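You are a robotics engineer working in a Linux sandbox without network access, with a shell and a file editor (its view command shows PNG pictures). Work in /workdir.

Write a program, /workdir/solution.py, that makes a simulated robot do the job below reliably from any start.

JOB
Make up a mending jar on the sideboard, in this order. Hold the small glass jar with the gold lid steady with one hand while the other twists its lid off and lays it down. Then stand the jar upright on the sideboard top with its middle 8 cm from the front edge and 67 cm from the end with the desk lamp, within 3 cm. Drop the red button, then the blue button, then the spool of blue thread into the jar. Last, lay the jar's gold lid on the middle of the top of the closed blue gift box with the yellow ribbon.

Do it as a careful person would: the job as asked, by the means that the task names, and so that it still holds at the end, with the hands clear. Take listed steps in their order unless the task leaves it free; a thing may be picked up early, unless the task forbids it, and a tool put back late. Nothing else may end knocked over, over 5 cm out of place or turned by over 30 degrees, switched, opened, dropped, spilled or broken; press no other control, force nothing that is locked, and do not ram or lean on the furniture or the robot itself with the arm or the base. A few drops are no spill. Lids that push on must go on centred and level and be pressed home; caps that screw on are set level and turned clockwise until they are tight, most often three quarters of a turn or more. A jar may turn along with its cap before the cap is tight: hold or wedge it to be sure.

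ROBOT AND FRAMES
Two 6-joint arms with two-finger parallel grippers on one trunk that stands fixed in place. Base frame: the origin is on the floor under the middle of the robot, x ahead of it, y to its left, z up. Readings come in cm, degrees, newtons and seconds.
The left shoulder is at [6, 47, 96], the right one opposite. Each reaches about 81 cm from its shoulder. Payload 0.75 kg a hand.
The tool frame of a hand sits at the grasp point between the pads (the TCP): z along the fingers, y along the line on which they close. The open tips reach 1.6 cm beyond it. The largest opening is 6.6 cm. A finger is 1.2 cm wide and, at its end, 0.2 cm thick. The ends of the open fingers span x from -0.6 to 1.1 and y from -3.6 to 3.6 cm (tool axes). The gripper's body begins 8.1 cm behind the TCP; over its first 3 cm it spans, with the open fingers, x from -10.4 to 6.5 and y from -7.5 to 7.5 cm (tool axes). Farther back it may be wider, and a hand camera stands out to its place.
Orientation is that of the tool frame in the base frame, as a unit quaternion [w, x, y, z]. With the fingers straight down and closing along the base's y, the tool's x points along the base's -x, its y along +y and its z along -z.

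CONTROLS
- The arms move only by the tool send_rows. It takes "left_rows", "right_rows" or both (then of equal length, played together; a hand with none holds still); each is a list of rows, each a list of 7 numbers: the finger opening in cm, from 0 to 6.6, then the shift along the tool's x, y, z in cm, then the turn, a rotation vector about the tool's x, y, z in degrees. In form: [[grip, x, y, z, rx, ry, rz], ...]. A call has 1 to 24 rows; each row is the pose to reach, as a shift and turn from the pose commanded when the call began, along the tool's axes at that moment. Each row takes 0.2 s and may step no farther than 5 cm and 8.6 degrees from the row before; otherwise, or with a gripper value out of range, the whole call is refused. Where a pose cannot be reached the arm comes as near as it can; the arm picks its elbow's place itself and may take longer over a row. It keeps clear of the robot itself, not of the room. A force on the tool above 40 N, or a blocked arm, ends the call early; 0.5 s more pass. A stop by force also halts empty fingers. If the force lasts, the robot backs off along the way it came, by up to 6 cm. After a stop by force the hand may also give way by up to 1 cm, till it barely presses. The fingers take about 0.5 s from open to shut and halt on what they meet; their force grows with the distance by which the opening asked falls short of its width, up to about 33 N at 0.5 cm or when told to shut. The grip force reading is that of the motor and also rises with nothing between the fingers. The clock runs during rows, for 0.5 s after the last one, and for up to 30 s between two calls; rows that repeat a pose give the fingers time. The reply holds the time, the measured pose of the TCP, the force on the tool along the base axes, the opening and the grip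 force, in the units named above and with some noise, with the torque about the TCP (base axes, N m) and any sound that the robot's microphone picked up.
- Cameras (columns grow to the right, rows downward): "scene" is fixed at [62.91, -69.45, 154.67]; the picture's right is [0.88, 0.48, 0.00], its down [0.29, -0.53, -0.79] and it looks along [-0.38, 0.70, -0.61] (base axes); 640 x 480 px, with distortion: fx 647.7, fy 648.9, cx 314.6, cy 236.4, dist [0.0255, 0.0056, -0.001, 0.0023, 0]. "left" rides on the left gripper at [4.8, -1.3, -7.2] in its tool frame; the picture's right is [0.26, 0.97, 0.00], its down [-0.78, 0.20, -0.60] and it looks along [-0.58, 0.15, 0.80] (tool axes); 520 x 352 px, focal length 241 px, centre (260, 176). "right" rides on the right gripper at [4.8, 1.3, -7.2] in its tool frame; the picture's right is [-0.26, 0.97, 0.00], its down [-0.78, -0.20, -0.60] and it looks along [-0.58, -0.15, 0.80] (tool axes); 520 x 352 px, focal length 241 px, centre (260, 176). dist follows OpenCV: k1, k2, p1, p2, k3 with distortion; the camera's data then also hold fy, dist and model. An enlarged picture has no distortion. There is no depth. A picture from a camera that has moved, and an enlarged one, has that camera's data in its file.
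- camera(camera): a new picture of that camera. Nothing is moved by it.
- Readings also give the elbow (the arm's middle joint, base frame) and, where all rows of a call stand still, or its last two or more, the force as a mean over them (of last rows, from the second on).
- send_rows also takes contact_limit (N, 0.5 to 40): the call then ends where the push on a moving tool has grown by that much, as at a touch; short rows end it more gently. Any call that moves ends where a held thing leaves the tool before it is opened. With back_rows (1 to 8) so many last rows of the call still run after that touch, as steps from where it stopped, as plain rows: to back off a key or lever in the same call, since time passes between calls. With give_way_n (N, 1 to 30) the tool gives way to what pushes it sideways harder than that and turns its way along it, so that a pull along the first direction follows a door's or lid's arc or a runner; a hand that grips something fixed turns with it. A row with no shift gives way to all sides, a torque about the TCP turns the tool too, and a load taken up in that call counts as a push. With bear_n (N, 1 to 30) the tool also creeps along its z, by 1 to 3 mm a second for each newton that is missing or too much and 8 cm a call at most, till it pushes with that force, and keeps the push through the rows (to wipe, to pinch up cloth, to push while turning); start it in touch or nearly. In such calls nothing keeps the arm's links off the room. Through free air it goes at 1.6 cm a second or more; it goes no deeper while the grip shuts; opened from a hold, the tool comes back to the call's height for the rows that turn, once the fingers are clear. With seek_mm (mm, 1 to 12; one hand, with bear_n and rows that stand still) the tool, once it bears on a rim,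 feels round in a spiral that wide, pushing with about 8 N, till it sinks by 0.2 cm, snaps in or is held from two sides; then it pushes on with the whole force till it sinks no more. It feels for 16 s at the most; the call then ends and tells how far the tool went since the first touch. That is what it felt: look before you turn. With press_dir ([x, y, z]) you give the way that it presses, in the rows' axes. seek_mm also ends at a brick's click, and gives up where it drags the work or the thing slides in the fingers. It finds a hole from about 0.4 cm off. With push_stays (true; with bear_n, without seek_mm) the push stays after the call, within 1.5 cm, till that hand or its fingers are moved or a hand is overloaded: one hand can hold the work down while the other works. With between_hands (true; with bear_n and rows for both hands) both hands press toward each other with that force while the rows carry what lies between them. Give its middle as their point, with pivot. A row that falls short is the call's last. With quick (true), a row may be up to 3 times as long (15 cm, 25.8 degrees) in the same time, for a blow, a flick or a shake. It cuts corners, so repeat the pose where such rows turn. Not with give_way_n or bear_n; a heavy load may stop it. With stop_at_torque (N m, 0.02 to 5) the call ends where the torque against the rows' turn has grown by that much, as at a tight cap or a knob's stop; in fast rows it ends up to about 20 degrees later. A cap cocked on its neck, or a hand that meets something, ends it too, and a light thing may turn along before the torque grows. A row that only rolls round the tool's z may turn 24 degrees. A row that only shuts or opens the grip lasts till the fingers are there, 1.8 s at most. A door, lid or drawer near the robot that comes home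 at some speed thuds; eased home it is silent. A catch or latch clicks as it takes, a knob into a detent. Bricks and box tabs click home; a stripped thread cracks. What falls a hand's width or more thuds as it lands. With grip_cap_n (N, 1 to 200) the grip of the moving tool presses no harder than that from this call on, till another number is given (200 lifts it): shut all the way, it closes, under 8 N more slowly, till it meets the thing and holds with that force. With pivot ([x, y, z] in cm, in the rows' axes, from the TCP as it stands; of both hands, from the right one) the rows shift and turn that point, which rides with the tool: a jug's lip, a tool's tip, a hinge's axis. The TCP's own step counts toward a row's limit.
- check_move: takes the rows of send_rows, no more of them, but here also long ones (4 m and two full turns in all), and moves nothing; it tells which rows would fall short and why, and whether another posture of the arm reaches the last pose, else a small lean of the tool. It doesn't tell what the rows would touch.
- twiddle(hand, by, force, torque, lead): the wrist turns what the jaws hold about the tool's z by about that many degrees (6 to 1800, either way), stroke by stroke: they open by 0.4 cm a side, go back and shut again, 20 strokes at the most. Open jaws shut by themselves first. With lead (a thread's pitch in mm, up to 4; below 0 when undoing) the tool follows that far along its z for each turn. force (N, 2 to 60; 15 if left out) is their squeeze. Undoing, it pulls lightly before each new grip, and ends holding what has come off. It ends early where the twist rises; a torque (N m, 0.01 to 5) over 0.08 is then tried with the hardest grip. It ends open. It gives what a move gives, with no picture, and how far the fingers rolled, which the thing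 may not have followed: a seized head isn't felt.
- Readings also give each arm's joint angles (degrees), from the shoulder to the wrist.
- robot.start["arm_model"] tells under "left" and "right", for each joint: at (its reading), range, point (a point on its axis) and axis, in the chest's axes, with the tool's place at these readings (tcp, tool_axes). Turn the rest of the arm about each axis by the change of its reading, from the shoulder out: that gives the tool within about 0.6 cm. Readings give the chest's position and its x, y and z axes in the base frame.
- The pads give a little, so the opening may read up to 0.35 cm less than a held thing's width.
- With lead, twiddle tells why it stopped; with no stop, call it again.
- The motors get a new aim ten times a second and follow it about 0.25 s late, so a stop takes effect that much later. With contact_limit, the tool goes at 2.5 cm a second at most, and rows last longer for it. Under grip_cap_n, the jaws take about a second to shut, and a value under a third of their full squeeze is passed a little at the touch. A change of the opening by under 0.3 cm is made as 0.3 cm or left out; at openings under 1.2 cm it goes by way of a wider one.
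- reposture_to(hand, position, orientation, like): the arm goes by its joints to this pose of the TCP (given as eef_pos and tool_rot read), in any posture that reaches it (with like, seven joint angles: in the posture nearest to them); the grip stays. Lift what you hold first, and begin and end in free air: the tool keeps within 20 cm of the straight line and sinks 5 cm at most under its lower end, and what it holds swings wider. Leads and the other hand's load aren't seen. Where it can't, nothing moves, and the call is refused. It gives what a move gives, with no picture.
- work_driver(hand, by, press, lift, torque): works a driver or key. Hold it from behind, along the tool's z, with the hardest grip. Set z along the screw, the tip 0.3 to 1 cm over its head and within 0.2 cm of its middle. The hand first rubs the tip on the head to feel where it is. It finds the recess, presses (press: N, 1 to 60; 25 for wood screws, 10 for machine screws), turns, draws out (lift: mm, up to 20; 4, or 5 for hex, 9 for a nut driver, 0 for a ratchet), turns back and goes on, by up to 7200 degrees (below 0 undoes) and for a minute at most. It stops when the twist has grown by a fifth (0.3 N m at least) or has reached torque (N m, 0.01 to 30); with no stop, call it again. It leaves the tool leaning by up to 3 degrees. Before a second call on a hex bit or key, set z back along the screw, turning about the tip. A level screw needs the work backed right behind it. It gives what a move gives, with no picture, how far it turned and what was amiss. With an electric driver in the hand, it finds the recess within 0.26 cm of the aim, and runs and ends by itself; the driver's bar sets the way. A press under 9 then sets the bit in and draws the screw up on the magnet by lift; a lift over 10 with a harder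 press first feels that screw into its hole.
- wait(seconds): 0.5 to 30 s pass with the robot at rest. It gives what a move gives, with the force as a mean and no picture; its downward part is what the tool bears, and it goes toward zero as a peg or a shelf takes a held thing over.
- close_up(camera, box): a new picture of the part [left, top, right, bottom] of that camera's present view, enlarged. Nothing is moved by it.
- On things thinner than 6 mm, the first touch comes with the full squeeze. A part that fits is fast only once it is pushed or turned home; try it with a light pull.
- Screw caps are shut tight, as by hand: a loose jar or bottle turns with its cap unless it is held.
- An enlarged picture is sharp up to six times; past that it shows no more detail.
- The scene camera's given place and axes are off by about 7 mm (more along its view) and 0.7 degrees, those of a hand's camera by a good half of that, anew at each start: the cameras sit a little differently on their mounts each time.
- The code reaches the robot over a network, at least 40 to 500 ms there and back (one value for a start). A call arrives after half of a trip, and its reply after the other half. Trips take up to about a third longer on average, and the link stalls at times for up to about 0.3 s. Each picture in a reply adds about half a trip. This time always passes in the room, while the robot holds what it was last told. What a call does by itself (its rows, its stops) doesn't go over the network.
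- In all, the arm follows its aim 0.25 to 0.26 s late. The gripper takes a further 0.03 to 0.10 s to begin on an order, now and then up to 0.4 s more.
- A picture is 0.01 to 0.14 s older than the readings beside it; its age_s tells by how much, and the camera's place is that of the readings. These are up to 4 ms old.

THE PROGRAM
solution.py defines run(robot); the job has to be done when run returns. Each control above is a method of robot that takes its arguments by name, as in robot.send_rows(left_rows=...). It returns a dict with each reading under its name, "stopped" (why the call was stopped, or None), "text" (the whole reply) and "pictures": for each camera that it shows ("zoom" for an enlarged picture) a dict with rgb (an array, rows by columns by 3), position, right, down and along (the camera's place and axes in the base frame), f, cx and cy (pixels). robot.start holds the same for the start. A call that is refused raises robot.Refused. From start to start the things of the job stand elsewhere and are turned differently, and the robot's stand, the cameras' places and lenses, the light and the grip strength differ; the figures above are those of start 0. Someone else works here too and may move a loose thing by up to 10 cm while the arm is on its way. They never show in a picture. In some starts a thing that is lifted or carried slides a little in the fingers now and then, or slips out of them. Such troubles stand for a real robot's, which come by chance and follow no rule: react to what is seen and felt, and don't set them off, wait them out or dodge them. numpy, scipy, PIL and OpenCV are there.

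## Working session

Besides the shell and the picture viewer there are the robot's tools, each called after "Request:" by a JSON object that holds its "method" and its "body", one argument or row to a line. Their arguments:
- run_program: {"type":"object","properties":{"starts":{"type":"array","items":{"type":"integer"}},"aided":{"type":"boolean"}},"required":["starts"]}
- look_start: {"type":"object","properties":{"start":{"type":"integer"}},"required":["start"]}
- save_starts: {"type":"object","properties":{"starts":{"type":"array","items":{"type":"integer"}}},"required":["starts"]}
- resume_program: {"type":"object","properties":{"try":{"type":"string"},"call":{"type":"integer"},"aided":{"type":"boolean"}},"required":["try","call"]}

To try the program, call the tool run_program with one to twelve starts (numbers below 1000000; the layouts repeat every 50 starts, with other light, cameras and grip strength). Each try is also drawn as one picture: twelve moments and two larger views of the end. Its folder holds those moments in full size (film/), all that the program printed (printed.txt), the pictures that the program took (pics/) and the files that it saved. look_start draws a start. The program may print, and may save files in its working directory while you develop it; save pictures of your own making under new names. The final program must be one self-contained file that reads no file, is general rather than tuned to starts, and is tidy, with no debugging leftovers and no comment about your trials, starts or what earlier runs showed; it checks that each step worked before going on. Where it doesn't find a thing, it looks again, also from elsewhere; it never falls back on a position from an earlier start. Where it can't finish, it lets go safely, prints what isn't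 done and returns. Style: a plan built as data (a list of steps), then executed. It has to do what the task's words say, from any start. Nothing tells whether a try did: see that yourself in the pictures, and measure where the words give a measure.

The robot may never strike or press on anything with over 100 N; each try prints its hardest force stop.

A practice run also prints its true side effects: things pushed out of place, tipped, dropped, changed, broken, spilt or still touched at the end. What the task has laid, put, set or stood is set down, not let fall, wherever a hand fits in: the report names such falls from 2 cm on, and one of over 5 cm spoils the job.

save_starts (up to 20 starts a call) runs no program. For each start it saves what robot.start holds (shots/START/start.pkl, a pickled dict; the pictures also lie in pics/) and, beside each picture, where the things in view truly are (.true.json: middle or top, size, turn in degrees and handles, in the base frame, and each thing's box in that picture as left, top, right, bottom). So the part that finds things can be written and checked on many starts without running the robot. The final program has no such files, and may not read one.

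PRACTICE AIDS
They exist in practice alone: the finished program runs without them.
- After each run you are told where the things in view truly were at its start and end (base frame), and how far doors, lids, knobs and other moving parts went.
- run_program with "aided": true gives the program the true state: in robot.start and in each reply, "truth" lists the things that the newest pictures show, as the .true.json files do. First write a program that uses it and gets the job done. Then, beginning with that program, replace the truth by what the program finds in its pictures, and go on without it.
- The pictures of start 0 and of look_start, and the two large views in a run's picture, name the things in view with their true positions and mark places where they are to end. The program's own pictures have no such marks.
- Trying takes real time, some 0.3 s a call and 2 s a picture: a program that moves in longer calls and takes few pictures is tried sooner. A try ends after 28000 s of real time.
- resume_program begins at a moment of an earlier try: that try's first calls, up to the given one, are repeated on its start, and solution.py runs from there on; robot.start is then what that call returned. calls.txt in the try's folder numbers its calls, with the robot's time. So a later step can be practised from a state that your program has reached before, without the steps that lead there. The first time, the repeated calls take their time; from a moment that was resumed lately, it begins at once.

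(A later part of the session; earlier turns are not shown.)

```bash
cd /workdir; cat src/p1_geometry.py src/p2_arm.py
```

```text
"""Make up a mending jar on the sideboard.

The robot first surveys the sideboard and, from the same pictures, works out how far its joint
readings and cameras are off. It then executes PLAN step by step. Every grasp is aimed with the
hand's own camera, and every step is checked before the next one begins.

Lengths are in cm and angles in degrees. A pose is a 4 x 4 matrix in the base frame.
"""
from contextlib import suppress
from dataclasses import dataclass, replace
from functools import cached_property
from itertools import chain, islice, product, takewhile

import cv2
import numpy as np
from scipy.optimize import least_squares
from scipy.spatial.transform import Rotation

# Sizes of the furniture and of the things of the job.
TOP_Z, TOP_DEPTH = 80.0, 42.0
BUTTON_R, BUTTON_H = 1.36, 0.5
SPOOL_R, SPOOL_H = 1.37, 4.3
LID_R, LID_H = 2.57, 1.6
JAR_R, JAR_H, CLOSED_JAR_H = 2.8, 6.4, 6.7
COLLAR_R, COLLAR_Z = 2.55, 4.6  # the gold ring round the jar's neck
GIFT_HALF, GIFT_H, BOW_H = 6.95, 9.9, 12.3
CASH_H = 8.2
PLATE_Z = 83.5  # the top of the plate that the robot stands on

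# The gripper, in tool axes: where its fingers end, and the middle and half width of their ends.
OPEN = 6.6
TIP_Z, TIP_X, TIP_HALF = 1.55, 0.3, 0.52

UP = np.array([0.0, 0.0, 1.0])


class Trouble(Exception):
    """A step has not worked."""


class Bump(Trouble):
    """A hand has met something on its way."""


# ---------------------------------------------------------------- geometry

def turn(vector):
    """The rotation matrix of a rotation vector."""
    return cv2.Rodrigues(np.radians(np.asarray(vector, float)))[0]


def turn_of(matrix):
    """The rotation vector of a rotation matrix."""
    return Rotation.from_matrix(matrix[:3, :3]).as_rotvec(degrees=True)


def about_y(angle):
    return turn([0, angle, 0])


def about_z(angle):
    return turn([0, 0, angle])


def pose_of(position=(0, 0, 0), axes=np.eye(3)):
    pose = np.eye(4)
    pose[:3, :3], pose[:3, 3] = axes, position
    return pose


def inverse(pose):
    return pose_of(-pose[:3, :3].T @ pose[:3, 3], pose[:3, :3].T)


def carry(pose, points):
    """Points given in a pose's frame, in the outer frame."""
    return np.asarray(points, float) @ pose[:3, :3].T + pose[:3, 3]


def shifted(pose, shift):
    return pose_of(pose[:3, 3] + shift, pose[:3, :3])


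def backed(pose, distance):
    """A tool pose drawn back along its fingers."""
    return shifted(pose, -distance * pose[:3, 2])


def gap(one, other):
    """The distance and the angle between two poses."""
    cosine = (np.trace(one[:3, :3].T @ other[:3, :3]) - 1) / 2
    return norm(one[:3, 3] - other[:3, 3]), np.degrees(np.arccos(np.clip(cosine, -1, 1)))


def pointing(heading, lean, roll=0):
    """Tool axes with the fingers leaning from straight down toward a heading."""
    return about_z(heading) @ about_y(180 - lean) @ about_z(roll)


def norm(vectors):
    return np.linalg.norm(vectors, axis=-1)


def ramp(values, middle, width):
    """A soft step from 0 to 1."""
    return np.clip((values - middle) / width + 0.5, 0, 1)


def ring(radius, z, count=36):
    angles = np.arange(count) * 2 * np.pi / count
    return np.c_[radius * np.cos(angles), radius * np.sin(angles), np.full(count, float(z))]


def disc(radius, low, high, bevel=0.06):
    """The corners of a cylinder with bevelled edges."""
    return np.concatenate([ring(radius - bevel, low), ring(radius, low + bevel),
                           ring(radius, high - bevel), ring(radius - bevel, high)])


def block(low, high, bevel=0.0):
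    """The corners of a box with bevelled edges."""
    corners = np.array([[(low, high)[i >> k & 1][k] for k in range(3)] for i in range(8)], float)
    inward = bevel * np.sign(corners.mean(0) - corners)
    return np.concatenate([corners + inward * (1 - axis) for axis in np.eye(3)])


def grid(xs, ys, z):
    x, y = np.meshgrid(xs, ys, indexing="ij")
    return np.stack([x, y, np.full_like(x, z, dtype=float)], -1)


def nudge(six):
    """The pose of a small shift and turn."""
    return pose_of(six[:3], turn(six[3:]))


def moved(pose, six, frame=None):
    """A pose shifted and turned in place along the base axes, or else within a frame."""
    if frame is not None:
        return frame @ nudge(six) @ inverse(frame) @ pose
    return pose_of(pose[:3, 3] + six[:3], turn(six[3:]) @ pose[:3, :3])


def spun(pose, angle):
    """A pose turned about its own z."""
    return pose @ pose_of(axes=about_z(angle))


def adjust(unknowns, misfits, tolerance):
    """Change arrays in place so that the misfits are least; those far over `tolerance` count little.

    `unknowns` pairs each array with how far its values are likely to be from zero.
    """
    spreads = np.concatenate([np.broadcast_to(spread, len(array)) for array, spread in unknowns])
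    values = np.concatenate([array for array, _ in unknowns])
    ends = np.cumsum([len(array) for array, _ in unknowns])[:-1]
    free = spreads > 0

    def weighed(x):
        values[free] = (x - 10) * spreads[free]
        for (array, _), part in zip(unknowns, np.split(values, ends)):
            array[:] = part
        off = misfits() / tolerance
        return np.r_[tolerance * np.sign(off) * np.sqrt(np.log1p(off**2)), x - 10]

    weighed(least_squares(weighed, values[free] / spreads[free] + 10, ftol=1e-3, max_nfev=15).x)

# ---------------------------------------------------------------- the arms


def finger(opening, side, margin=0.0):
    """The corners of one finger, in tool axes."""
    sections = [(1.53 + margin, -0.14, 0.81, -0.02, 0.29), (-2.5, -1.53, 1.69, 0.36, 1.88),
                (-4.8, -2.4, 2.3, 0.55, 2.75), (-7.6, -2.0, 2.0, 0.55, 2.6)]
    return np.array([(x, side * (opening / 2 + y), z) for z, left, right, inner, outer in sections
                     for x in (left - margin, right + margin) for y in (inner - margin, outer + margin)])


class Arm:
    """One arm: its kinematics, the errors of its readings, and its motions.

    Poses given to and by an arm are true ones, that is, corrected for `offsets`.
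    """

    JOINTS = [0, 1, 3, 4, 5, 6]
    STICTION = np.array([0.1, 0.95, 0.35, 0.08, 0.17, 0.08])  # how far each joint trails its aim
    GIRTH = 5.8  # how far the motors stand out from the links' middles

    def __init__(self, robot, side, on_slip):
        self.robot, self.side = robot, side
        self.on_slip = on_slip  # is told which thing has left the fingers, and where
        self.other = None  # the other arm
        model = robot.start["arm_model"][side]
        chest = np.array(robot.start["chest position"])
        points = np.array(model["point"]) + chest
        tool = pose_of(model["tcp"] + chest, np.array(model["tool_axes"]).T)
        self.shoulder, elbow, wrist = points[1], points[3], points[5]
        self.links = norm(np.diff([self.shoulder, elbow, wrist, tool[:3, 3]], axis=0))
        self.sign = np.sign(model["axis"][0][2])
        self.limits = np.array(model["range"])[self.JOINTS].T
        self.limits[0, 4] = 8  # a straight wrist cannot be steered, so it always bends one way
        self.crook = np.degrees(np.arcsin(6.0 / self.links[0]))  # the upper arm is cranked
        self.tool_to_camera = inverse(tool) @ camera_pose(robot.start["pictures"][side])
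        self.offsets = np.zeros(6)  # true joint angles less their readings
        self.mount = np.zeros(6)  # shift and turn of the camera from its stated place
        self.errors = [(self.offsets, (1.2, 0.6, 0.6, 3, 3, 3)),
                       (self.mount, (0.35, 0.35, 0.6, 0.35, 0.35, 0.35))]  # and their usual sizes
        self.gains = np.ones(3)  # for the camera's red, green and blue
        self.grip = OPEN
        self.holds, self.held_at = None, np.eye(4)  # the name of a held thing, its pose in tool axes
        self.held_width = 0.0
        self.overhead = []  # solids that hang as high as the links
        self.bumps = []  # poses at which the hand has met something unforeseen
        self.read(robot.start)
        self.aim, self.trail = self.joints.copy(), np.zeros(6)

    def forward(self, joints):
        waist, shoulder, elbow, roll, bend, twist = joints
        base = about_z(self.sign * waist)
        forearm = base @ about_y(shoulder + elbow)
        axes = forearm @ about_z(self.sign * roll) @ about_y(bend) @ about_z(self.sign * twist)
        along = np.array([(base @ about_y(shoulder + self.crook))[:, 2], forearm[:, 2], axes[:, 2]])
        return pose_of(self.shoulder + self.links @ along, axes)

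    def stretch(self, poses):
        """How far the wrist is from the shoulder at these tool poses."""
        return norm(poses[..., :3, 3] - self.links[2] * poses[..., :3, 2] - self.shoulder)

    def solve(self, pose):
        """The joint angles for a pose, or None if it is too far or too near."""
        upper, fore, hand = self.links
        wrist = pose[:3, 3] - hand * pose[:3, 2] - self.shoulder
        span = norm(wrist)
        if not 12 < span < upper + fore:
            return None
        waist = np.degrees(np.arctan2(wrist[1], wrist[0]))
        slope = np.degrees(np.arccos(wrist[2] / span))
        first = slope - np.degrees(np.arccos((upper**2 + span**2 - fore**2) / (2 * upper * span)))
        second = slope + np.degrees(np.arccos((fore**2 + span**2 - upper**2) / (2 * fore * span)))
        rest = (about_z(waist) @ about_y(second)).T @ pose[:3, :3]
        bend = np.degrees(np.arccos(np.clip(rest[2, 2], -1, 1)))
        roll = np.degrees(np.arctan2(rest[1, 2], rest[0, 2]))
        twist = np.degrees(np.arctan2(rest[2, 1], -rest[2, 0]))
        return np.array([self.sign * waist, first - self.crook, second - first + self.crook,
                         self.sign * roll, bend, self.sign * twist])

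    def posture(self, pose, spare=(4, 3, 4, 8, 8, 8)):
        """The joint angles for a pose, or None unless each is within its limits with that to spare."""
        joints = self.solve(pose)
        if joints is None or np.any((joints < self.limits[0] + spare) | (joints > self.limits[1] - spare)):
            return None
        return joints

    def strain(self, pose, near=None):
        """How awkward a pose is for the arm, and how far for its wrist from the joint angles `near`."""
        stretch = self.stretch(pose)
        joints = self.posture(pose) if stretch < 58.8 else None
        if joints is None or (headroom := self.headroom(joints)) < 0:
            return np.inf
        roll, bend, twist = np.abs(joints[3:])
        swing = 0 if near is None else np.abs(joints - near)[3:].sum()
        return (0.1 * max(stretch - 54, 0) + 0.002 * (roll + twist + swing) + 0.02 * max(30 - bend, 0)
                + 0.3 * max(1.5 - headroom, 0) + 0.2 * max(15 - self.from_bumps(pose), 0))

    def headroom(self, joints):
        """How much room the elbow, forearm and wrist have at these joint angles."""
        waist, shoulder, elbow = joints[:3]
        slopes = np.radians([shoulder, shoulder + self.crook, shoulder + elbow])
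        knee, upper, fore = np.c_[np.sin(slopes), np.zeros(3), np.cos(slopes)]
        points = [self.links[0] * knee, *(self.links[0] * upper + np.arange(0, 35, 3)[:, None] * fore)]
        points = carry(pose_of(self.shoulder, about_z(self.sign * waist)), points)
        return min((solid.distance(points).min() for solid in self.overhead), default=np.inf) - self.GIRTH

    def from_bumps(self, pose):
        """How far a pose is, by shift and turn, from where the hand has met something."""
        return min((np.dot(gap(pose, bump), (1, 0.2)) for bump in self.bumps), default=np.inf)

    def covers(self, place):
        """Whether a place on the top is near enough to work at."""
        return norm(place - self.shoulder) < 72

    def drawn_in(self, pose, stretch=56.0):
        """A pose brought toward the shoulder, at its height, till it is in easy reach."""
        while self.stretch(pose) > stretch:
            pose = shifted(pose, 0.01 * (self.shoulder - pose[:3, 3]) * [1, 1, 0])
        return pose

    def heading_to(self, point):
        return np.degrees(np.arctan2(*(point - self.shoulder)[1::-1]))

    def read(self, reply):
        side = self.side
        axes = Rotation.from_quat(reply[side + "_tool_rot"], scalar_first=True).as_matrix()
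        coarse = np.array(reply[side + "_joint angles"])[self.JOINTS]
        fine = self.solve(pose_of(reply[side + "_eef_pos"], axes))
        self.joints = fine if fine is not None and np.abs(fine - coarse).max() < 0.6 else coarse
        self.width = reply[side + "_width"]

    @property
    def true_joints(self):
        return self.joints + self.offsets

    @property
    def pose(self):
        return self.forward(self.true_joints)

    @property
    def camera(self):
        """The pose of the hand's camera, in tool axes."""
        return self.tool_to_camera @ nudge(self.mount)

    def follow(self, path):
        """Go through these true joint angles, one a row, leading each joint by what it trails."""
        at = self.true_joints
        sag = self.aim - at - self.trail * self.STICTION
        aims = [self.aim]
        for joints in path:
            self.trail = np.clip(self.trail + (joints - at) / 0.05, -1, 1)
            last, aim, at = aims[-1], joints + sag + self.trail * self.STICTION, joints
            distance, angle = gap(self.forward(last), self.forward(aim))
            elbow_pace = max(0.1 * (last[2] - 28), 1.5)  # haste in a stretched arm reads as a force
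            parts = int(max(distance / 4.5, angle / 8.0, abs(aim - last)[2] / elbow_pace)) + 1
            aims += [last + (aim - last) * k / parts for k in range(1, parts + 1)]
        try:
            for first in range(1, len(aims), 24):
                self.send(aims[first:first + 24])
        except Bump:
            self.back_off(aims)
            raise

    def back_off(self, aims):
        """Note where the hand has met something, and go a little way back along these aims."""
        self.bumps.append(self.pose)
        reached = np.argmin(norm(np.array(aims) - self.joints))
        with suppress(Bump, self.robot.Refused):
            self.send(aims[max(reached - 3, 0):reached + 1][::-1])

    def send(self, aims):
        """Send a row for each of these aims of the joints; a stop on the way is a Trouble."""
        origin = inverse(self.forward(self.aim))
        steps = [origin @ self.forward(aim) for aim in aims]
        rows = [[float(v) for v in (self.grip, *step[:3, 3], *turn_of(step))] for step in steps]
        reply = self.robot.send_rows(**{self.side + "_rows": rows})
        self.read(reply)
        self.other.read(reply)
        self.aim = aims[-1]
        behind, _ = gap(self.forward(self.aim), self.forward(self.joints))
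        short = "out of reach" in reply["text"] or behind > 5
        if short or "commanded pose is now" in reply["text"]:
            self.aim, self.trail = self.joints.copy(), np.zeros(6)
        self.check_load()
        self.other.check_load()
        if reply["stopped"]:
            raise Bump(f"the {self.side} hand was stopped on its way")
        if short:
            raise Trouble(f"the {self.side} hand has fallen short")

    def check_load(self):
        """Tell from the fingers' opening whether the held thing has slid or slipped out."""
        if not self.holds or abs(self.width - self.held_width) < 0.35:
            return
        name = self.holds
        self.read(self.robot.wait(seconds=1.0))
        if self.width > self.held_width / 2:
            self.held_width = self.width
            raise Trouble(f"the {name} has slid in the fingers")
        self.holds = None
        self.on_slip(name, (self.pose @ self.held_at)[:3, 3])
        raise Trouble(f"the {name} has slipped out of the fingers")

    def line(self, start, target, step):
        """The joint angles along a straight way from joint angles `start` to a pose, or None."""
        origin = self.forward(start)
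        distance, angle = gap(origin, target)
        swing = turn_of(inverse(origin) @ target)
        count = int(max(distance / step, angle / (2.5 * step))) + 1
        path = [start]
        for share in np.arange(1, count + 1) / count:
            position = origin[:3, 3] + share * (target - origin)[:3, 3]
            joints = self.posture(pose_of(position, origin[:3, :3] @ turn(share * swing)), 1)
            if joints is None or np.abs(joints - path[-1]).max() > 30:
                return None
            path.append(joints)
        return path[1:]

    def arc(self, start, end, step=3.0):
        """The joint angles along an even turn of all joints, eased in and out."""
        samples = [self.forward(start + share * (end - start)) for share in np.linspace(0, 1, 9)]
        distance, angle = np.sum([gap(*pair) for pair in zip(samples, samples[1:])], axis=0)
        count = int(1.35 * max(distance / step, angle / (2.2 * step))) + 2
        shares = np.arange(1, count + 1) / count
        shares = 0.4 * shares + 0.6 * (1 - np.cos(np.pi * shares)) / 2
        return [start + share * (end - start) for share in shares]

    def move(self, target, step=1.5):
        """Go straight to a pose, `step` cm a row."""
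        path = self.line(self.true_joints, target, step)
        if path is None:
            raise Trouble(f"the {self.side} hand cannot reach where it has to go")
        self.follow(path)

    def settle(self, target, step=1.5, within=0.12):
        """Go straight to a pose and take out what friction and sag leave."""
        for attempt in range(6):
            distance, angle = gap(self.pose, target)
            if distance < within and angle < 1:
                break
            keep_axes = attempt > 0 and angle < 1
            self.move(pose_of(target[:3, 3], self.pose[:3, :3]) if keep_axes else target, step)
            D('   settle', attempt, self.pose[:3, 3] - target[:3, 3], gap(self.pose, target)[1].round(1))

    def touch_down(self, target):
        """Lower the hand onto a pose, on till it feels what lies under it, and ease the push."""
        self.settle(shifted(target, 0.5 * UP), 0.7)
        for depth in (0.35, 0.75, 1.15):
            below = shifted(target, -depth * UP)
            self.move(below, 0.3)
            D('   touch', depth, self.pose[:3, 3] - target[:3, 3])
            if self.pose[2, 3] > below[2, 3] + 0.25:
                self.send([self.aim + 0.7 * (self.true_joints - self.solve(below))])
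                return

    def roll(self, angle, rise):
        """Turn the hand about its fingers, drawing it back by `rise` meanwhile."""
        start, shares = self.pose, np.linspace(0, 1, int(abs(angle) / 7) + 2)[1:]
        path = [self.posture(spun(backed(start, share * rise), share * angle), 1) for share in shares]
        self.follow(list(takewhile(lambda joints: joints is not None, path)))

    def wipe(self, shift, press=1.8):
        """Press on what the hand touches and shift it; ends early if the hand slides off and sinks."""
        start, shares = self.pose, np.linspace(0, 1, int(norm(shift) / 0.5) + 2)[1:]
        down = -press * UP
        ways = [0.25 * down, 0.5 * down, 0.75 * down, down] + [down + share * shift for share in shares]
        path = [joints for way in ways if (joints := self.posture(shifted(start, way), 1)) is not None]
        for first in range(0, len(path), 8):
            self.follow(path[first:first + 8])
            D('wiped', self.pose[:3, 3] - start[:3, 3], shift)
            if self.pose[2, 3] < start[2, 3] - 0.3:
                break
        self.move(shifted(self.pose, (press + 0.3) * UP), 0.6)

        """Open or shut the fingers where the hand is; returns the opening that they reach."""
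        self.grip = float(np.clip(opening, 0, OPEN))
        self.send([self.aim] * 2)
        return self.width

    def rest(self):
        reply = self.robot.wait(seconds=0.5)
        self.read(reply)
        self.other.read(reply)
        self.check_load()
```

```bash
cd /workdir; cat src/p3_vision.py
```

```text
# ---------------------------------------------------------------- pictures

FINGER_TINT, PLATE_TINT = np.array([1.09, 1, 0.84]), np.array([1.03, 1, 0.95])  # red, green, blue


def camera_pose(picture):
    return pose_of(picture["position"],
                   np.column_stack([picture["right"], picture["down"], picture["along"]]))


def sample(image, pixels):
    """An image's values between its pixels; 0 outside."""
    flat = np.clip(pixels.reshape(-1, 2) - 0.5, -9, 9999).astype(np.float32)
    rows = np.pad(flat, ((0, 512 - len(flat) % 512), (0, 0))).reshape(-1, 512, 2)
    values = cv2.remap(image, rows, None, cv2.INTER_LINEAR).reshape(-1, *image.shape[2:])
    return values[:len(flat)].reshape(pixels.shape[:-1] + image.shape[2:])


class FixedCamera:
    def __init__(self):
        self.mount, self.gains = np.zeros(6), np.ones(3)
        self.errors = [(self.mount, (0.5, 0.5, 0.9, 0.5, 0.5, 0.5))]


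class View:
    """A picture without distortion, and where it was taken from. `owner` carries the camera."""

    def __init__(self, picture, owner):
        self.owner, self.stated = owner, camera_pose(picture)
        self.rgb, self.focal = picture["rgb"], picture["f"]
        self.centre = np.array([picture["cx"], picture["cy"]])
        if "dist" in picture:
            x, y = self.centre - 0.5
            lens, plain = (np.array([[self.focal, 0, x], [0, f, y], [0, 0, 1]])
                           for f in (picture["fy"], self.focal))
            self.rgb = cv2.undistort(self.rgb, lens, np.array(picture["dist"]), None, plain)
        self.on_hand = isinstance(owner, Arm)
        if self.on_hand:
            fine = owner.solve(self.stated @ inverse(owner.tool_to_camera))
            self.joints, self.width = owner.joints if fine is None else fine, owner.width

    @property
    def tool(self):
        return self.owner.forward(self.joints + self.owner.offsets)

    @property
    def pose(self):
        return self.tool @ self.owner.camera if self.on_hand else self.stated @ nudge(self.owner.mount)

    def project(self, points, camera=None):
        local = carry(inverse(self.pose if camera is None else camera), points)
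        return local[..., :2] / np.maximum(local[..., 2:], 0.3) * self.focal + self.centre

    def scale(self, point):
        """Pixels to the centimetre at a point."""
        return self.focal / norm(self.pose[:3, 3] - point)

    @cached_property
    def smooth(self):
        return cv2.GaussianBlur((self.rgb * self.owner.gains / 255).astype(np.float32), (0, 0), 0.7)

    @cached_property
    def colours(self):
        """For each colour of the job, how much each pixel is of it, from 0 to 1."""
        hue, vivid, bright = cv2.split(cv2.cvtColor(self.smooth, cv2.COLOR_RGB2HSV))
        hue = (hue + 60) % 360 - 60

        def band(low, high):
            return ramp(hue, low, 4) * (1 - ramp(hue, high, 4))

        wood = band(0, 33) * ramp(vivid, 0.19, 0.08) * (1 - ramp(vivid, 0.58, 0.08))
        usual = np.median(bright[wood > 0.9]) if np.sum(wood > 0.9) > 500 else 0.35
        found = {
            "wood": wood * ramp(bright, 0.1, 0.06),
            "red": band(-15, 13) * ramp(vivid, 0.53, 0.1) * ramp(bright, 0.2, 0.1),
            "blue": band(200, 227) * ramp(vivid, 0.35, 0.12) * ramp(bright, 0.1, 0.08),
            "stain": band(227, 300) * ramp(vivid, 0.12, 0.1),
            "gold": band(34, 55) * ramp(vivid, 0.46, 0.1) * ramp(bright, 0.22, 0.1),
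            "goldish": band(34, 58) * ramp(vivid, 0.33, 0.3) * ramp(bright, 0.12, 0.08),
            "white": (1 - ramp(vivid, 0.27, 0.1)) * ramp(bright, min(1.4 * usual, 0.7), 0.12),
        }
        found["blue or white"] = np.maximum(found["blue"], found["white"])
        found["no wood"] = 1 - found["wood"]
        reddish = ramp(self.smooth[..., 0] / (self.smooth[..., 1] + 1e-3), 1.2, 0.06)
        found["bare"] = np.maximum(found["wood"] * reddish, found["stain"])
        found["blue or gold"] = np.maximum(found["blue"], found["gold"])
        found["gold or glare"] = np.maximum(found["gold"], ramp(bright, 0.85, 0.1))
        found["no gold"] = 1 - found["gold"]
        return found

    def clear(self, hiders=()):
        """1 where neither the hand's own fingers nor the convex `hiders` cover the picture."""
        covers = [self.project(corners) for corners in hiders]
        if self.on_hand:
            covers += [self.project(finger(self.width, side, 0.07), self.owner.camera)
                       for side in (-1, 1)]
        mask = self.rgb.any(axis=2).astype(np.float32)
        for pixels in covers:
            cv2.fillConvexPoly(mask, cv2.convexHull(np.clip(pixels, -2e4, 2e4).astype(np.int32)), 0)
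        return mask


def balance(views):
    """Take out a camera's colour cast, by what it shows of the robot's dark fingers or base plate."""
    if views[0].on_hand:
        usual, greys = FINGER_TINT, [view.rgb[view.clear() == 0] for view in views]
    else:
        plate = views[0].project(grid(np.arange(-10.0, 16), np.arange(-40.0, 40), PLATE_Z))
        usual, greys = PLATE_TINT, [sample(view.rgb, plate).reshape(-1, 3) for view in views]
    tint = np.concatenate(greys).sum(0) + usual
    views[0].owner.gains = np.clip(usual * tint[1] / tint, 0.85, 1.15)


def find_edges(image, member, pixels, normals, reach):
    """Along each normal, the place within `reach` pixels where `member` ends, and how clearly."""
    steps = np.arange(-reach - 4, reach + 4.1, 0.5)
    rays = pixels[:, None] + normals[:, None] * steps[:, None]
    belongs, values = sample(member, rays), sample(image, rays).reshape(*rays.shape[:2], -1)
    drop = belongs[:, :-8] - belongs[:, 8:]
    slope = norm(values[:, 5:-3] - values[:, 3:-5])
    rows = np.arange(len(pixels))[:, None]
    best = np.argmax((drop * slope)[:, 4:-4], 1)[:, None] + 4
    window = best + np.arange(-4, 5)
    weights = slope[rows, window] ** 3 + 1e-12
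    offsets = np.sum(weights * steps[window + 4], 1) / weights.sum(1)
    return pixels + normals * offsets[:, None], drop[rows, best][:, 0]


def find_mount(views):
    """Find where a hand's camera truly sits, from the open fingers' edges in its pictures.

    Returns a function that gives the edges' misfit in pixels.
    """
    view, arm = views[0], views[0].owner
    light = np.mean([np.log(each.smooth[..., 0] + 0.03) for each in views], axis=0)
    points, normals = [], []
    for side in (-1, 1):
        corners = finger(view.width, side)[:8]
        pixels = view.project(corners, arm.camera)
        for one, other, last, count in ((3, 7, 0.8, 14), (0, 2, 0.9, 8), (0, 4, 0.8, 14)):
            shares = np.linspace(0.1, last, count)[:, None]
            points.append(corners[one] + shares * (corners[other] - corners[one]))
            normal = (pixels[other] - pixels[one])[::-1] * [1, -1]
            normal *= np.sign(normal @ (pixels[one] - pixels.mean(0))) / norm(normal)
            normals.append(np.tile(normal, (count, 1)))
    points, normals = np.concatenate(points), np.concatenate(normals)
    inside = np.ones_like(light)

    def in_picture(pixels, margin):
        return sample(inside, pixels + margin * normals) * sample(inside, pixels - margin * normals) > 0.99

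    blurred = cv2.GaussianBlur(light, (0, 0), 2)
    for step, count, margin in ((0.15, 10, 6), (0.05, 3, 3)):
        shifts = step * (np.indices([2 * count + 1] * 3).reshape(3, -1).T - count)
        pixels = view.project(carry(inverse(arm.camera), points) - shifts[:, None], np.eye(4))
        contrast = sample(blurred, pixels + margin * normals) - sample(blurred, pixels - margin * normals)
        score = np.sum(np.clip(contrast, -0.4, 0.4) * in_picture(pixels, margin), axis=1)
        arm.mount[:3] += shifts[score.argmax()]

    def misfit():
        return np.sum((view.project(points, arm.camera) - found) * normals, axis=1)[good]

    for reach in (5, 3):
        pixels = view.project(points, arm.camera)
        found, drop = find_edges(light, -light, pixels, normals, reach)
        good = (drop > 0.2) & in_picture(pixels, reach + 5)
        adjust(arm.errors[1:], misfit, 1.0)
    return misfit


# ---------------------------------------------------------------- finding things

@dataclass
class Shape:
    """What a thing looks like, in a frame at the middle of its foot."""
    colour: str
    parts: list  # the corners of its convex parts
    marks: list  # (colour, points that show it)
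    radius: float
    height: float
    low: float = 0.0  # where the part that shows begins

    @property
    def middle(self):
        return UP * (self.low + self.height) / 2


def button_shape(colour):
    return Shape(colour, [disc(BUTTON_R, 0, BUTTON_H, 0.1)], [(colour, ring(1.0, BUTTON_H, 10))],
                 BUTTON_R, BUTTON_H)


def lid_shape(low, high):
    marks = [("gold", ring(2.3, high - 0.2, 16)), ("gold or glare", ring(1.0, high - 0.5, 6))]
    return Shape("goldish", [disc(LID_R, low, high, 0.1)], marks, LID_R, high, low)


SHAPES = {
    "red button": button_shape("red"),
    "blue button": button_shape("blue"),
    "spool": Shape("blue or white",
                   [disc(SPOOL_R, 0, 0.4), disc(1.22, 0.3, SPOOL_H - 0.3),
                    disc(SPOOL_R, SPOOL_H - 0.4, SPOOL_H)],
                   [("white", ring(0.9, SPOOL_H, 10)), ("blue", ring(0.5, 1.0, 6))], SPOOL_R, SPOOL_H),
    "lid": lid_shape(0, LID_H),
    "closed jar": lid_shape(COLLAR_Z, CLOSED_JAR_H),
    "jar": Shape("goldish", [disc(COLLAR_R, COLLAR_Z, COLLAR_Z + 0.3, 0.1)],
                 [("gold", ring(2.37, COLLAR_Z + 0.2, 24)), ("no gold", ring(1.0, COLLAR_Z, 6))],
                 COLLAR_R, COLLAR_Z + 0.3, COLLAR_Z),
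    "gift box": Shape("blue",
                      [block((-6.55, -6.55, 0), (6.55, 6.55, 7.2), 0.1),
                       block((-GIFT_HALF, -GIFT_HALF, 7.1), (GIFT_HALF, GIFT_HALF, GIFT_H), 0.2)],
                      [("blue or gold", np.r_[ring(6.3, GIFT_H, 16), ring(6.0, 0.7, 16)]),
                       ("blue", ring(5.5, GIFT_H, 8)[1::2]), ("gold", ring(0.3, BOW_H - 1, 4))],
                      GIFT_HALF * 1.42, GIFT_H),
    "cash box": Shape("no wood", [block((-8.3, -12.35, 0), (8.3, 12.35, 8.25), 0.85)], [], 15.0, 8.25),
}


def likeness(view, shape, places, axes, hiders):
    """How much the picture looks as if the thing stood at each of these places, up to 1."""
    camera, clear = view.pose, view.clear(hiders)
    colour, points = shape.marks[0]
    near = cv2.dilate(view.colours[colour] * clear, np.ones((9, 9)))
    hints = sample(near, view.project(places[:, None] + points[::4] @ axes.T, camera)).mean(1)
    likely = np.flatnonzero(hints > 0.4)
    inside = np.ones(len(likely))
    for colour, points in shape.marks:
        pixels = view.project(places[likely, None] + points @ axes.T, camera)
        seen = np.maximum(sample(clear, pixels).mean(1), 0.7)
        inside = np.minimum(inside, sample(view.colours[colour] * clear, pixels).mean(1) / seen)
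    middle = places[likely] + axes @ shape.middle
    sight = middle - camera[:3, 3]
    sight /= norm(sight)[:, None]
    across = np.cross(sight, axes @ [1e-3, 0, 1])
    tall = shape.radius * np.abs(sight @ axes[:, 2]) + (shape.height - shape.low) / 2 * norm(across) + 0.55
    wide = shape.radius + 0.45
    across /= norm(across)[:, None]
    halo = ring(1, 0, 16)
    around = (middle[:, None] + wide * halo[:, :1] * across[:, None]
              + (tall[:, None] * np.cross(sight, across))[:, None] * halo[:, 1:2])
    spill = view.colours[{"blue": "blue or white", "goldish": "gold"}.get(shape.colour, shape.colour)] * clear
    score = np.zeros(len(places))
    score[likely] = inside - sample(spill, view.project(around, camera)).mean(1)
    return np.maximum(score, 0)


def search(views, shape, middle, reach, hiders=(), axes=np.eye(3)):
    """The place within `reach` of `middle`, at its height, that looks most like the thing.

    Also returns the sum of its likeness in the views.
    """
    steps = np.arange(-reach, reach, max(0.3, shape.radius / 12))
    places = grid(middle[0] + steps, middle[1] + steps, middle[2]).reshape(-1, 3)
    score = sum(likeness(view, shape, places, axes, hiders) for view in views)
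    best = places[score.argmax()]
    peak = (score >= 0.92 * score.max()) & (norm(places - best) < shape.radius)
    return places[peak].mean(0), score.max()


@dataclass
class Outline:
    """Points on a thing's outline: in its own frame, as found in a view, and the normals there."""
    view: View
    points: np.ndarray
    pixels: np.ndarray
    normals: np.ndarray
    share: float  # of the whole outline

    def misfit(self, pose, camera=None):
        pixels = self.view.project(carry(pose, self.points), camera)
        return np.sum((pixels - self.pixels) * self.normals, axis=1)

    def support(self, pose):
        """The share of the whole outline that bears a pose out."""
        return self.share * np.sum(np.abs(self.misfit(pose)) < 1.5) / max(len(self.points), 1)


def silhouette(view, parts, pose):
    """Evenly spread points on the joint outline of convex parts, their pixels and outward normals."""
    camera = view.pose
    corners = [np.clip(view.project(carry(pose, part), camera), -2e4, 2e4) for part in parts]
    orders = [cv2.convexHull(pixels.astype(np.float32), returnPoints=False)[:, 0] for pixels in corners]
    hulls = [pixels[order].astype(np.float32) for pixels, order in zip(corners, orders)]
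    found = []
    for part, order, hull in zip(parts, orders, hulls):
        edges = np.roll(hull, -1, axis=0) - hull
        ends = np.r_[0, np.cumsum(norm(edges))]
        count = int(np.clip(ends[-1] / 3, 12, 60))
        at = (np.arange(count) + 0.5) * ends[-1] / count
        points = np.column_stack([np.interp(at, ends, part[np.r_[order, order[0]], k]) for k in range(3)])
        edge = edges[np.searchsorted(ends, at) - 1]
        pixels = view.project(carry(pose, points), camera)
        free = [all(other is hull or cv2.pointPolygonTest(other, pixel, False) < 0 for other in hulls)
                for pixel in pixels]
        found.append(np.c_[points, pixels, edge[:, ::-1] * [1, -1] / (norm(edge)[:, None] + 1e-9)][free])
    return np.split(np.concatenate(found), [3, 5], axis=1)


def trace(view, shape, pose, reach, hiders=()):
    """The thing's outline in a view, looked for within `reach` cm of where `pose` puts it."""
    points, pixels, normals = silhouette(view, shape.parts, pose)
    reach = round(float(np.clip(reach * view.scale(pose[:3, 3]), 2, 40)))
    found, drop = find_edges(view.smooth, view.colours[shape.colour], pixels, normals, reach)
    clear = view.clear(hiders)
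    good = (drop > 0.5) & (sample(clear, found + 3 * normals) * sample(clear, found) > 0.99)
    return Outline(view, points[good], found[good], normals[good], good.mean())


def fit(views, shape, pose, leeway, reach=0.6, hiders=(), frame=None):
    """The pose that fits the thing's outline best, and the share of the outline that bears it out.

    `leeway` is how far `pose` may be off along and about each axis of the base, or of `frame`.
    """
    change = np.zeros(6)
    cameras = [view.pose for view in views]

    def misfits():
        now = moved(pose, change, frame)
        return [outline.misfit(now, camera) for outline, camera in zip(outlines, cameras)]

    for narrowing in (1, 0.5, 0.25, 0.1):
        outlines = [trace(view, shape, moved(pose, change, frame), reach * narrowing, hiders)
                    for view in views]
        adjust([(change, leeway)], lambda: np.concatenate(misfits()), 0.8 + 4 * narrowing)
    pose = moved(pose, change, frame)
    return pose, max(outline.support(pose) for outline in outlines)
```

```bash
cd /workdir; cat src/p4_room.py src/p5_survey.py src/p6_job.py
```

```text
# ---------------------------------------------------------------- keeping clear

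@dataclass
class Solid:
    """A box, or a cylinder about z, between two corners given in a frame."""
    frame: np.ndarray
    low: tuple
    high: tuple
    round: bool = False

    def distance(self, points):
        low, high = np.array(self.low), np.array(self.high)
        local = np.abs(carry(inverse(self.frame), points) - (low + high) / 2)
        half = (high - low) / 2
        if self.round:
            beyond = np.stack([norm(local[..., :2]) - half[0], local[..., 2] - half[2]], axis=-1)
        else:
            beyond = local - half
        return norm(np.maximum(beyond, 0)) + np.minimum(beyond.max(-1), 0)

    def skin(self, spacing):
        """Points spread over its faces."""
        if self.round:
            heights = np.linspace(self.low[2], self.high[2], int(self.high[2] / spacing) + 2)
            return carry(self.frame, np.concatenate([ring(self.high[0], z, 12) for z in heights]))
        axes = [np.linspace(a, b, int((b - a) / spacing) + 2) for a, b in zip(self.low, self.high)]
        points = np.stack(np.meshgrid(*axes), axis=-1).reshape(-1, 3)
        return carry(self.frame, points[np.any((points == self.low) | (points == self.high), axis=1)])


CYLINDERS = {"red button": (BUTTON_R, BUTTON_H), "blue button": (BUTTON_R, BUTTON_H),
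             "spool": (SPOOL_R, SPOOL_H), "lid": (LID_R, LID_H), "jar": (JAR_R, JAR_H),
             "closed jar": (JAR_R, CLOSED_JAR_H)}
BOW = (-0.8, -4.7, GIFT_H), (0.8, 4.7, BOW_H)
BOXES = {
    "gift box": [((-6.55, -6.55, 0), (6.55, 6.55, 7.1)), BOW,
                 ((-GIFT_HALF, -GIFT_HALF, 7.1), (GIFT_HALF, GIFT_HALF, GIFT_H))],
    "cash box": [((-8.2, -12.2, 0), (8.2, 12.2, 8.2)), ((-0.8, -5.5, 8.2), (0.8, 5.5, 9.4)),
                 ((-12.0, -0.3, 2.6), (-8.2, 0.3, 4.7)), ((-8.9, -3.2, 5.4), (-8.2, 3.2, 6.8))],
    "till": [((-16.5, -17, 0), (16.5, 17, 15)), ((-2, -17, 15), (16.5, 17, 21))],
    "corner": [((0, -22, 0), (42, 0, 50)), ((42, -140, -80), (60, 0, 100))],  # lamp and wall
}
LAMP_SHADE = (2.4, -18.5, 31), (16.4, -4.5, 45)  # from the corner
ROBOT_PLATE = Solid(np.eye(4), (-30, -65, 70), (20, 65, PLATE_Z))


def solids_of(name, pose):
    if name in CYLINDERS:
        radius, height = CYLINDERS[name]
        return [Solid(pose, (-radius, -radius, 0), (radius, radius, height), round=True)]
    return [Solid(pose, low, high) for low, high in BOXES[name]]


def body_solids(arm, pose):
    """A gripper's rail, wrist and two cameras."""
    return [Solid(pose, (-2.7, -7.5, -10.7), (2.2, 7.5, -8.1)),
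            Solid(pose, (-2.5, -2.5, -23), (2.5, 2.5, -10.7)),
            Solid(pose @ arm.tool_to_camera, (-0.8, -0.8, -1.6), (0.8, 0.8, 0)),
            Solid(pose @ pose_of((-8.45, 0, -10.5), about_y(25)), (-2.3, -2.5, -2.6), (2.3, 2.5, 0))]


def finger_slices(opening):
    """The corners of cuts through both fingers, from the tips back."""
    slices = []
    for side in (-1, 1):
        sections = finger(opening, side).reshape(-1, 4, 3)
        slices.append([one + share * (other - one) for one, other in zip(sections, sections[1:])
                       for share in (0, 0.2, 0.45, 0.7)])
    return np.array(slices)


def hand_solids(arm):
    """A hand where it is now."""
    cuts = finger_slices(arm.width)
    pieces = [side[k:k + 3].reshape(-1, 3) for side in cuts for k in range(0, len(side) - 1, 2)]
    return body_solids(arm, arm.pose) + [Solid(arm.pose, each.min(0), each.max(0)) for each in pieces]


def load_solids(arm, pose):
    """What a hand at a pose holds."""
    return solids_of(arm.holds, pose @ arm.held_at) if arm.holds else []


def hand_points(arm, *openings):
    """Points spread over a hand with its fingers at these openings, in tool axes."""
    cuts = np.concatenate([finger_slices(opening) for opening in openings])
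    return np.concatenate([cuts.reshape(-1, 3), cuts[:, :, 1::2].mean(2).reshape(-1, 3)]
                          + [solid.skin(1.8) for solid in body_solids(arm, np.eye(4))])


def clearance(poses, points, solids):
    """For each tool pose, how far the points stay from the solids, and the hand from the top."""
    poses = np.array(poses)
    placed = points @ poses[:, :3, :3].transpose(0, 2, 1) + poses[:, None, :3, 3]
    least = np.minimum(placed[:, points[:, 2] < -3.5, 2].min(1) - TOP_Z, 5.0)
    for solid in solids:
        near = solid.distance(poses[:, :3, 3] - 9 * poses[:, :3, 2]) < 21
        if near.any():
            least[near] = np.minimum(least[near], solid.distance(placed[near]).min(1))
    return least


# ---------------------------------------------------------------- the survey

# Where each hand looks in the survey: the spot from the gift box, and its heading, lean and roll.
SURVEY = {
    "left": [((-8, 30), 45, 25, 0), ((10, -3), -40, 10, 60), ((6, -6), 0, 5, -35),
             ((-6, -10), 40, 25, 0), ((-2, -16), -30, 15, 30), ((-8, -22), 0, 25, 0)],
    "right": [((-6, -22), -40, 20, 0), ((-4, -8), 0, 30, 0), ((-8, -12), 30, 25, 35),
              ((2, -12), -15, 30, -35), ((-8, -20), 0, 5, 0)],
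}
SURVEY_HEIGHT = 108.0
MAP_STEP = 0.25
LANDMARKS = {"gift box": TOP_Z, "closed jar": TOP_Z + BOW_H, "red button": TOP_Z, "spool": TOP_Z}


def roughly_calibrate(views, things):
    """Correct the arms and cameras so that the things' middles agree in all views."""
    changes = {name: np.zeros(6) for name in things}
    for reach, tolerance in ((9, 4), (3, 1)):
        sightings = []
        for view in views:
            for name, pose in things.items():
                shape = SHAPES[name]
                place, score = search([view], shape, pose[:3, 3] + changes[name][:3], reach)
                if score > 0.6:
                    sightings.append((view, name, view.project(place + shape.middle)))

        def misfits():
            cameras = {view: view.pose for view in views}
            return np.ravel([view.project(things[name][:3, 3] + changes[name][:3]
                                          + SHAPES[name].middle, cameras[view]) - pixel
                             for view, name, pixel in sightings]) / 3

        owners = list(dict.fromkeys(view.owner for view in views))
        adjust([owner.errors[0] for owner in owners]
               + [(change, (3, 3, 0, 0, 0, 0)) for change in changes.values()], misfits, tolerance)
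    return {name: moved(pose, changes[name]) for name, pose in things.items()}


def finely_calibrate(views, things, finger_misfits):
    """Correct the arms and cameras so that the things' outlines agree in all views."""
    changes = {name: np.zeros(6) for name in things}
    unknowns = [(change, (2, 2, 0.3 * (name == "closed jar"), 0, 0, 10 * (name == "gift box")))
                for name, change in changes.items()]
    for owner in dict.fromkeys(view.owner for view in views):
        unknowns += owner.errors

    def misfits():
        cameras = {view: view.pose for view in views}
        poses = {name: moved(pose, changes[name]) for name, pose in things.items()}
        return np.concatenate([outline.misfit(poses[name], cameras[outline.view]) / 2
                               for name, outline in outlines] + [each() for each in finger_misfits])

    for reach, tolerance in ((0.9, 1.5), (0.5, 0.7), (0.3, 0.4)):
        outlines = [(name, trace(view, SHAPES[name], moved(pose, changes[name]), reach))
                    for name, pose in things.items() for view in views]
        outlines = [(name, outline) for name, outline in outlines if outline.share > 0.2]
        adjust(unknowns, misfits, tolerance)
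    return {name: moved(pose, changes[name]) for name, pose in things.items()}


def top_view(views, frame, xs, ys, image_of, hiders=()):
    """Each view's image spread out on the sideboard top over a grid; NaN where it is not seen."""
    points = carry(frame, grid(xs, ys, 0))
    layers = []
    for view in views:
        pixels = view.project(points)
        clear = cv2.erode(view.clear(hiders), np.ones((5, 5)), borderValue=0)
        layers.append(np.where(sample(clear, pixels) > 0.99, sample(image_of(view), pixels), np.nan))
    return np.array(layers)


def find_border(views, frame, xs, ys, yaws):
    """The line across a frame's x at which the wooden top begins, and how clear it is.

    The line is given as that frame, turned by one of `yaws` and moved onto the line.
    """
    step = xs[1] - xs[0]
    inward = round(1.0 / step)
    best = 0.0, frame
    for yaw in yaws:
        turned = frame @ pose_of(axes=about_z(yaw))
        light = top_view(views, turned, xs, ys, lambda view: np.log(view.smooth[..., 1] + 0.03))
        wood = top_view(views, turned, xs, ys, lambda view: view.colours["wood"])
        change = np.minimum(np.abs(np.gradient(light, step, axis=1)), 0.6)
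        seen = np.isfinite(change) & (np.roll(wood, -inward, axis=1) > 0.5)
        strength = np.where(seen, change, 0).sum((0, 2)) / (seen.sum((0, 2)) + len(ys))
        strength = np.convolve(strength, np.hanning(inward + 2) / np.hanning(inward + 2).sum(), "same")
        if strength.max() > best[0]:
            best = strength.max(), turned @ pose_of((xs[strength.argmax()], 0, 0))
    return best[1], best[0]


def find_corner(views, inside):
    """The frame at the top's front corner by the lamp: x toward the back, y away from the top."""
    front, clear = find_border(views, pose_of(inside), np.arange(-40, -6, 0.2), np.arange(-40, 40, 2.0),
                               np.arange(-10, 10.1, 1.0))
    front, clear = find_border(views, front, np.arange(-2, 3, 0.1), np.arange(-40, 40, 1.0),
                               np.arange(-1, 1.1, 0.25))
    end, also = find_border(views, front @ pose_of(axes=about_z(-90)), np.arange(-90, -15, 0.1),
                            np.arange(1, 25, 0.5), [0])
    return end @ pose_of(axes=about_z(90)), min(clear, also)


def bare_map(views, corner, hiders):
    """Places on the top, in the corner's frame, and how surely each has been seen to be bare."""
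    xs, ys = np.arange(-2, 44, MAP_STEP), np.arange(-140, 0, MAP_STEP)
    layers = top_view(views, corner, xs, ys, lambda view: view.colours["bare"], hiders)
    barest = np.sort(np.nan_to_num(layers), axis=0)[-3:].sum(0)
    return grid(xs, ys, 0), (barest / np.clip(np.isfinite(layers).sum(0), 1, 3)).astype(np.float32)


def find_footprint(places, bare, depth, width, sides):
    """The middle of a covered patch of that size with bare wood before it and at its `sides`."""
    rows, columns, rim = (round(size / MAP_STEP) for size in (depth, width, 1.5))
    pattern = np.zeros((rows + 2 * rim, columns + 2 * rim), np.float32)
    pattern[rim:-rim, rim:-rim] = -2.0 / (rows * columns)
    pattern[:rim, rim:-rim] = 1.0 / (rim * columns)
    for side in sides:
        pattern[rim:-rim, slice(-rim, None) if side > 0 else slice(rim)] = 1.0 / (rim * rows * len(sides))
    score = cv2.filter2D(bare, -1, pattern, borderType=cv2.BORDER_CONSTANT) / 2
    score[places[..., 0] + depth / 2 > TOP_DEPTH] = 0
    return places[np.unravel_index(score.argmax(), score.shape)], score.max()


# ---------------------------------------------------------------- what the robot knows and can do

class Workplace:
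    """The robot, and what it has seen of the sideboard."""

    def __init__(self, robot):
        self.robot = robot
        self.left, self.right = Arm(robot, "left", self.lose), Arm(robot, "right", self.lose)
        self.left.other, self.right.other = self.right, self.left
        self.scene = FixedCamera()
        self.things = {}  # by name, the pose of the middle of its foot
        self.astray = {}  # by name, where a thing was when it got lost
        self.places = self.bare = None  # the map of the top

    @property
    def arms(self):
        return self.left, self.right

    def lose(self, name, place):
        self.things.pop(name, None)
        self.astray[name] = place

    def look(self, owner):
        name = "scene" if owner is self.scene else owner.side
        if owner is not self.scene:
            owner.rest()
        return View(self.robot.camera(camera=name)["pictures"][name], owner)

    def standing(self, but=None):
        """The solids of all that stands about, but for one thing."""
        if "corner" not in self.things:
            return [ROBOT_PLATE, Solid(np.eye(4), (22, -90, 0), (90, 90, TOP_Z + 22))]
        return [ROBOT_PLATE] + [solid for name, pose in self.things.items() if name != but
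                                for solid in solids_of(name, pose)]

    def ways(self, arm, target):
        """Ways to a pose, as lists of joint angles, from the most direct to the highest."""
        start, end = arm.true_joints, arm.posture(target)
        if end is None:
            return

        def across(first, last):
            pose = arm.forward(last)
            straight = arm.line(first, pose, 2.0)
            if straight and np.abs(np.diff([first] + straight + [last], axis=0)).max() < 9:
                if gap(arm.forward(first), pose)[0] < 40:
                    yield straight
            yield arm.arc(first, last)

        yield from across(start, end)
        low = min(arm.pose[2, 3], target[2, 3])
        detours = product((0, 6, 12), (0, 9, 18), (0, 1.5, 3, 5, 8, 12, 17, 23, 30), (0, 20))
        for back, short, rise, slant in sorted(detours, key=sum)[1:]:
            upward = turn([-arm.sign * slant, 0, 0]) @ UP / np.cos(np.radians(slant))  # toward the middle
            high = [arm.drawn_in(shifted(pose, upward * max(min(low + rise, 118) - pose[2, 3], 0)), 57.5)
                    for pose in (backed(arm.pose, back), backed(target, short))]
            up, down = arm.line(start, high[0], 2.0), arm.line(end, high[1], 2.0)
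            if up and down:
                yield from (up + way + down[-2::-1] + [end] for way in across(up[-1], down[-1]))

    def room_along(self, arm, poses):
        """How much room the arm, the hand and its load have at each of these poses."""
        points = np.concatenate([hand_points(arm, max(arm.width, arm.grip))]
                                + [solid.skin(1.8) for solid in load_solids(arm, np.eye(4))])
        solids = self.standing() + hand_solids(arm.other) + load_solids(arm.other, arm.other.pose)
        lowest = np.min([carry(pose, points)[:, 2] for pose in poses], axis=1)
        headroom = [arm.headroom(arm.solve(pose)) + 0.8 for pose in poses]
        return np.min([clearance(poses, points, solids), lowest - TOP_Z, headroom], axis=0)

    def lift(self, arm, start):
        """Raise a hand a little from a pose: straight up, unless there is more room on a slant."""
        ways = np.concatenate([[2 * UP], *(ring(aside, 2, 12) for aside in (0.7, 1.6, 3, 4.5))])
        ways = np.array([way for way in ways if arm.posture(shifted(start, way), 2) is not None] or [0 * UP])
        shares = np.array([0.25, 0.5, 0.75, 1])
        rooms = self.room_along(arm, [shifted(start, share * way) for way in ways for share in shares])
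        lack = np.maximum(1.5 * shares - rooms.reshape(-1, len(shares)), 0)
        best = np.argmin(np.sum(lack**2, axis=1) + 0.03 * norm(ways))
        D('lift', ways[best], lack[best])
        arm.settle(shifted(start, ways[best]), 0.7, within=0.5)

    def travel(self, arm, target):
        """Take a hand through free air to a pose."""
        options = []
        for way in self.ways(arm, target):
            poses = [arm.pose] + [arm.forward(joints) for joints in way]
            room = self.room_along(arm, poses)
            along = np.r_[0, np.cumsum([np.dot(gap(*pair), (1, 0.2)) for pair in zip(poses, poses[1:])])]
            wanted = np.minimum(room[0] + 0.1 * along, room[-1] + 0.1 * (along[-1] - along))
            spare = np.min(room - np.minimum(wanted, 1.8 if arm.holds else 2.5))
            apart = [min(arm.from_bumps(pose), 6) for pose in poses]
            spare -= 0.4 * (min(apart[0], apart[-1]) - min(apart))
            if room.min() > min(room[0], room[-1], 0.8) - 0.3:
                options.append((spare, way))
                if spare > -0.3:
                    break
        if not options:
            self.lift(arm, arm.pose)
            raise Trouble(f"the {arm.side} hand finds no free way")
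        spare, way = max(options, key=lambda option: option[0])
        D('travel', arm.side, target[:3, 3], len(options), round(spare, 1), way[-1].round())
        arm.follow(way)

    def park(self, arm):
        heading = 55 * arm.sign
        home = pose_of(arm.shoulder + about_z(heading) @ [18, 0, 18], pointing(heading, 0))
        if gap(arm.pose, home)[0] > 4:
            self.travel(arm, home)

    def view_of(self, arm, spot, swing, lean, roll, height=SURVEY_HEIGHT):
        """Take a hand's camera to where it sees a spot clear of the fingers, and look."""
        axes = pointing(arm.heading_to(spot) + swing, lean, roll)
        camera = pose_of(axes=axes) @ arm.camera
        sight = camera[:3, :3] @ [0, -0.33, 1]
        position = spot + sight * (height + camera[2, 3] - spot[2]) / sight[2] - camera[:3, 3]
        self.travel(arm, arm.drawn_in(pose_of(position, axes)))
        return self.look(arm)

    def hiders(self, name):
        """The corners of things that could be taken for this one, or are held before it."""
        alike = ("gift box", "spool") if name == "blue button" else ()
        poses = {other: self.things[other] for other in alike if other in self.things}
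        for arm in self.arms:
            if arm.holds not in (None, name):
                poses[arm.holds] = arm.pose @ arm.held_at
        return [carry(pose, np.concatenate(SHAPES[other].parts)) for other, pose in poses.items()]

    def map_known_things(self):
        """Count the top as bare under what is known, so that the map shows only unknown things."""
        places = carry(self.things["corner"], self.places + 0.2 * UP)
        for name in set(self.things) - {"corner"}:
            self.bare[solids_of(name, self.things[name])[0].distance(places) < 1] = 1

    def look_round(self):
        """Pictures of the sideboard from many sides, and about where the gift box stands."""
        views = [View(self.robot.start["pictures"][name], owner)
                 for name, owner in (("left", self.left), ("right", self.right), ("scene", self.scene))]
        for arm in self.arms:
            out = (arm.pose[:3, 3] - arm.shoulder) * [1, 1, 0]
            arm.move(shifted(arm.pose, out * (16 / norm(out) - 1) + UP), 3)
            self.park(arm)
        views.append(self.look(self.scene))
        balance(views[2:])
        ahead = np.array([45.0, 0.0, TOP_Z])
        place, score = search(views[2:], SHAPES["gift box"], ahead, 45)
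        middle = place if score > 0.5 else ahead
        for arm in self.arms:
            for spot, *posture in SURVEY[arm.side]:
                views.append(self.view_of(arm, middle + (*spot, 0), *posture))
            balance([view for view in views if view.owner is arm])
            self.park(arm)
        return views, middle

    def find_things(self, views, middle):
        """Find the things of the job, and from them how far the arms and cameras are off."""
        finger_misfits = [find_mount([view for view in views if view.owner is arm]) for arm in self.arms]
        landmarks = {}
        for name, height in LANDMARKS.items():
            for some in ([view for view in views if not view.on_hand], views):
                place, score = search(some, SHAPES[name], np.r_[middle[:2], height], 45)
                if score > 0.6:
                    landmarks[name] = pose_of(place)
                    break
        if "gift box" not in landmarks:
            raise Trouble("the gift box is nowhere to be seen")
        self.things, self.astray = roughly_calibrate(views, landmarks), {}
        for name in (*LANDMARKS, "blue button"):
            level = np.r_[middle[:2], LANDMARKS.get(name, TOP_Z)]
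            place, score = search(views, SHAPES[name], level, 45, self.hiders(name))
            D(name, place, round(score, 1))
            if score > 1.2:
                self.things[name] = pose_of(place)
            elif name != "gift box":
                self.lose(name, middle)
        self.things = finely_calibrate(views, self.things, finger_misfits)
        D('calib', self.left.offsets, self.left.mount, self.right.offsets, self.right.mount)

    def map_top(self, views):
        """Find the top's corner, which parts of the top are bare, and the big things on it."""
        corner, clear = find_corner(views, self.things["gift box"][:3, 3])
        if clear < 0.1:
            raise Trouble("the sideboard's edges are not to be seen")
        hiders = [carry(pose, block(solid.low, solid.high))
                  for name, pose in self.things.items() for solid in solids_of(name, pose)]
        self.things["corner"] = corner
        for arm in self.arms:
            arm.overhead = [Solid(corner, *LAMP_SHADE, round=True)]
        self.places, self.bare = bare_map(views, corner, hiders)
        self.map_known_things()
        for name, size, sides in (("cash box", (16.2, 24.2), (-1, 1)), ("till", (33, 34), (1,))):
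            place, score = find_footprint(self.places, self.bare, *size, sides)
            D(name, score)
            if score > 0.25:
                self.things[name] = corner @ pose_of(place)
                self.map_known_things()
        if "cash box" in self.things:
            self.things["cash box"], _ = fit(views, SHAPES["cash box"], self.things["cash box"],
                                             (1, 1, 0, 0, 0, 2), 1.5)
        D({name: (pose[:3, 3], turn_of(pose)[2].round(1)) for name, pose in self.things.items()}, clear)
```

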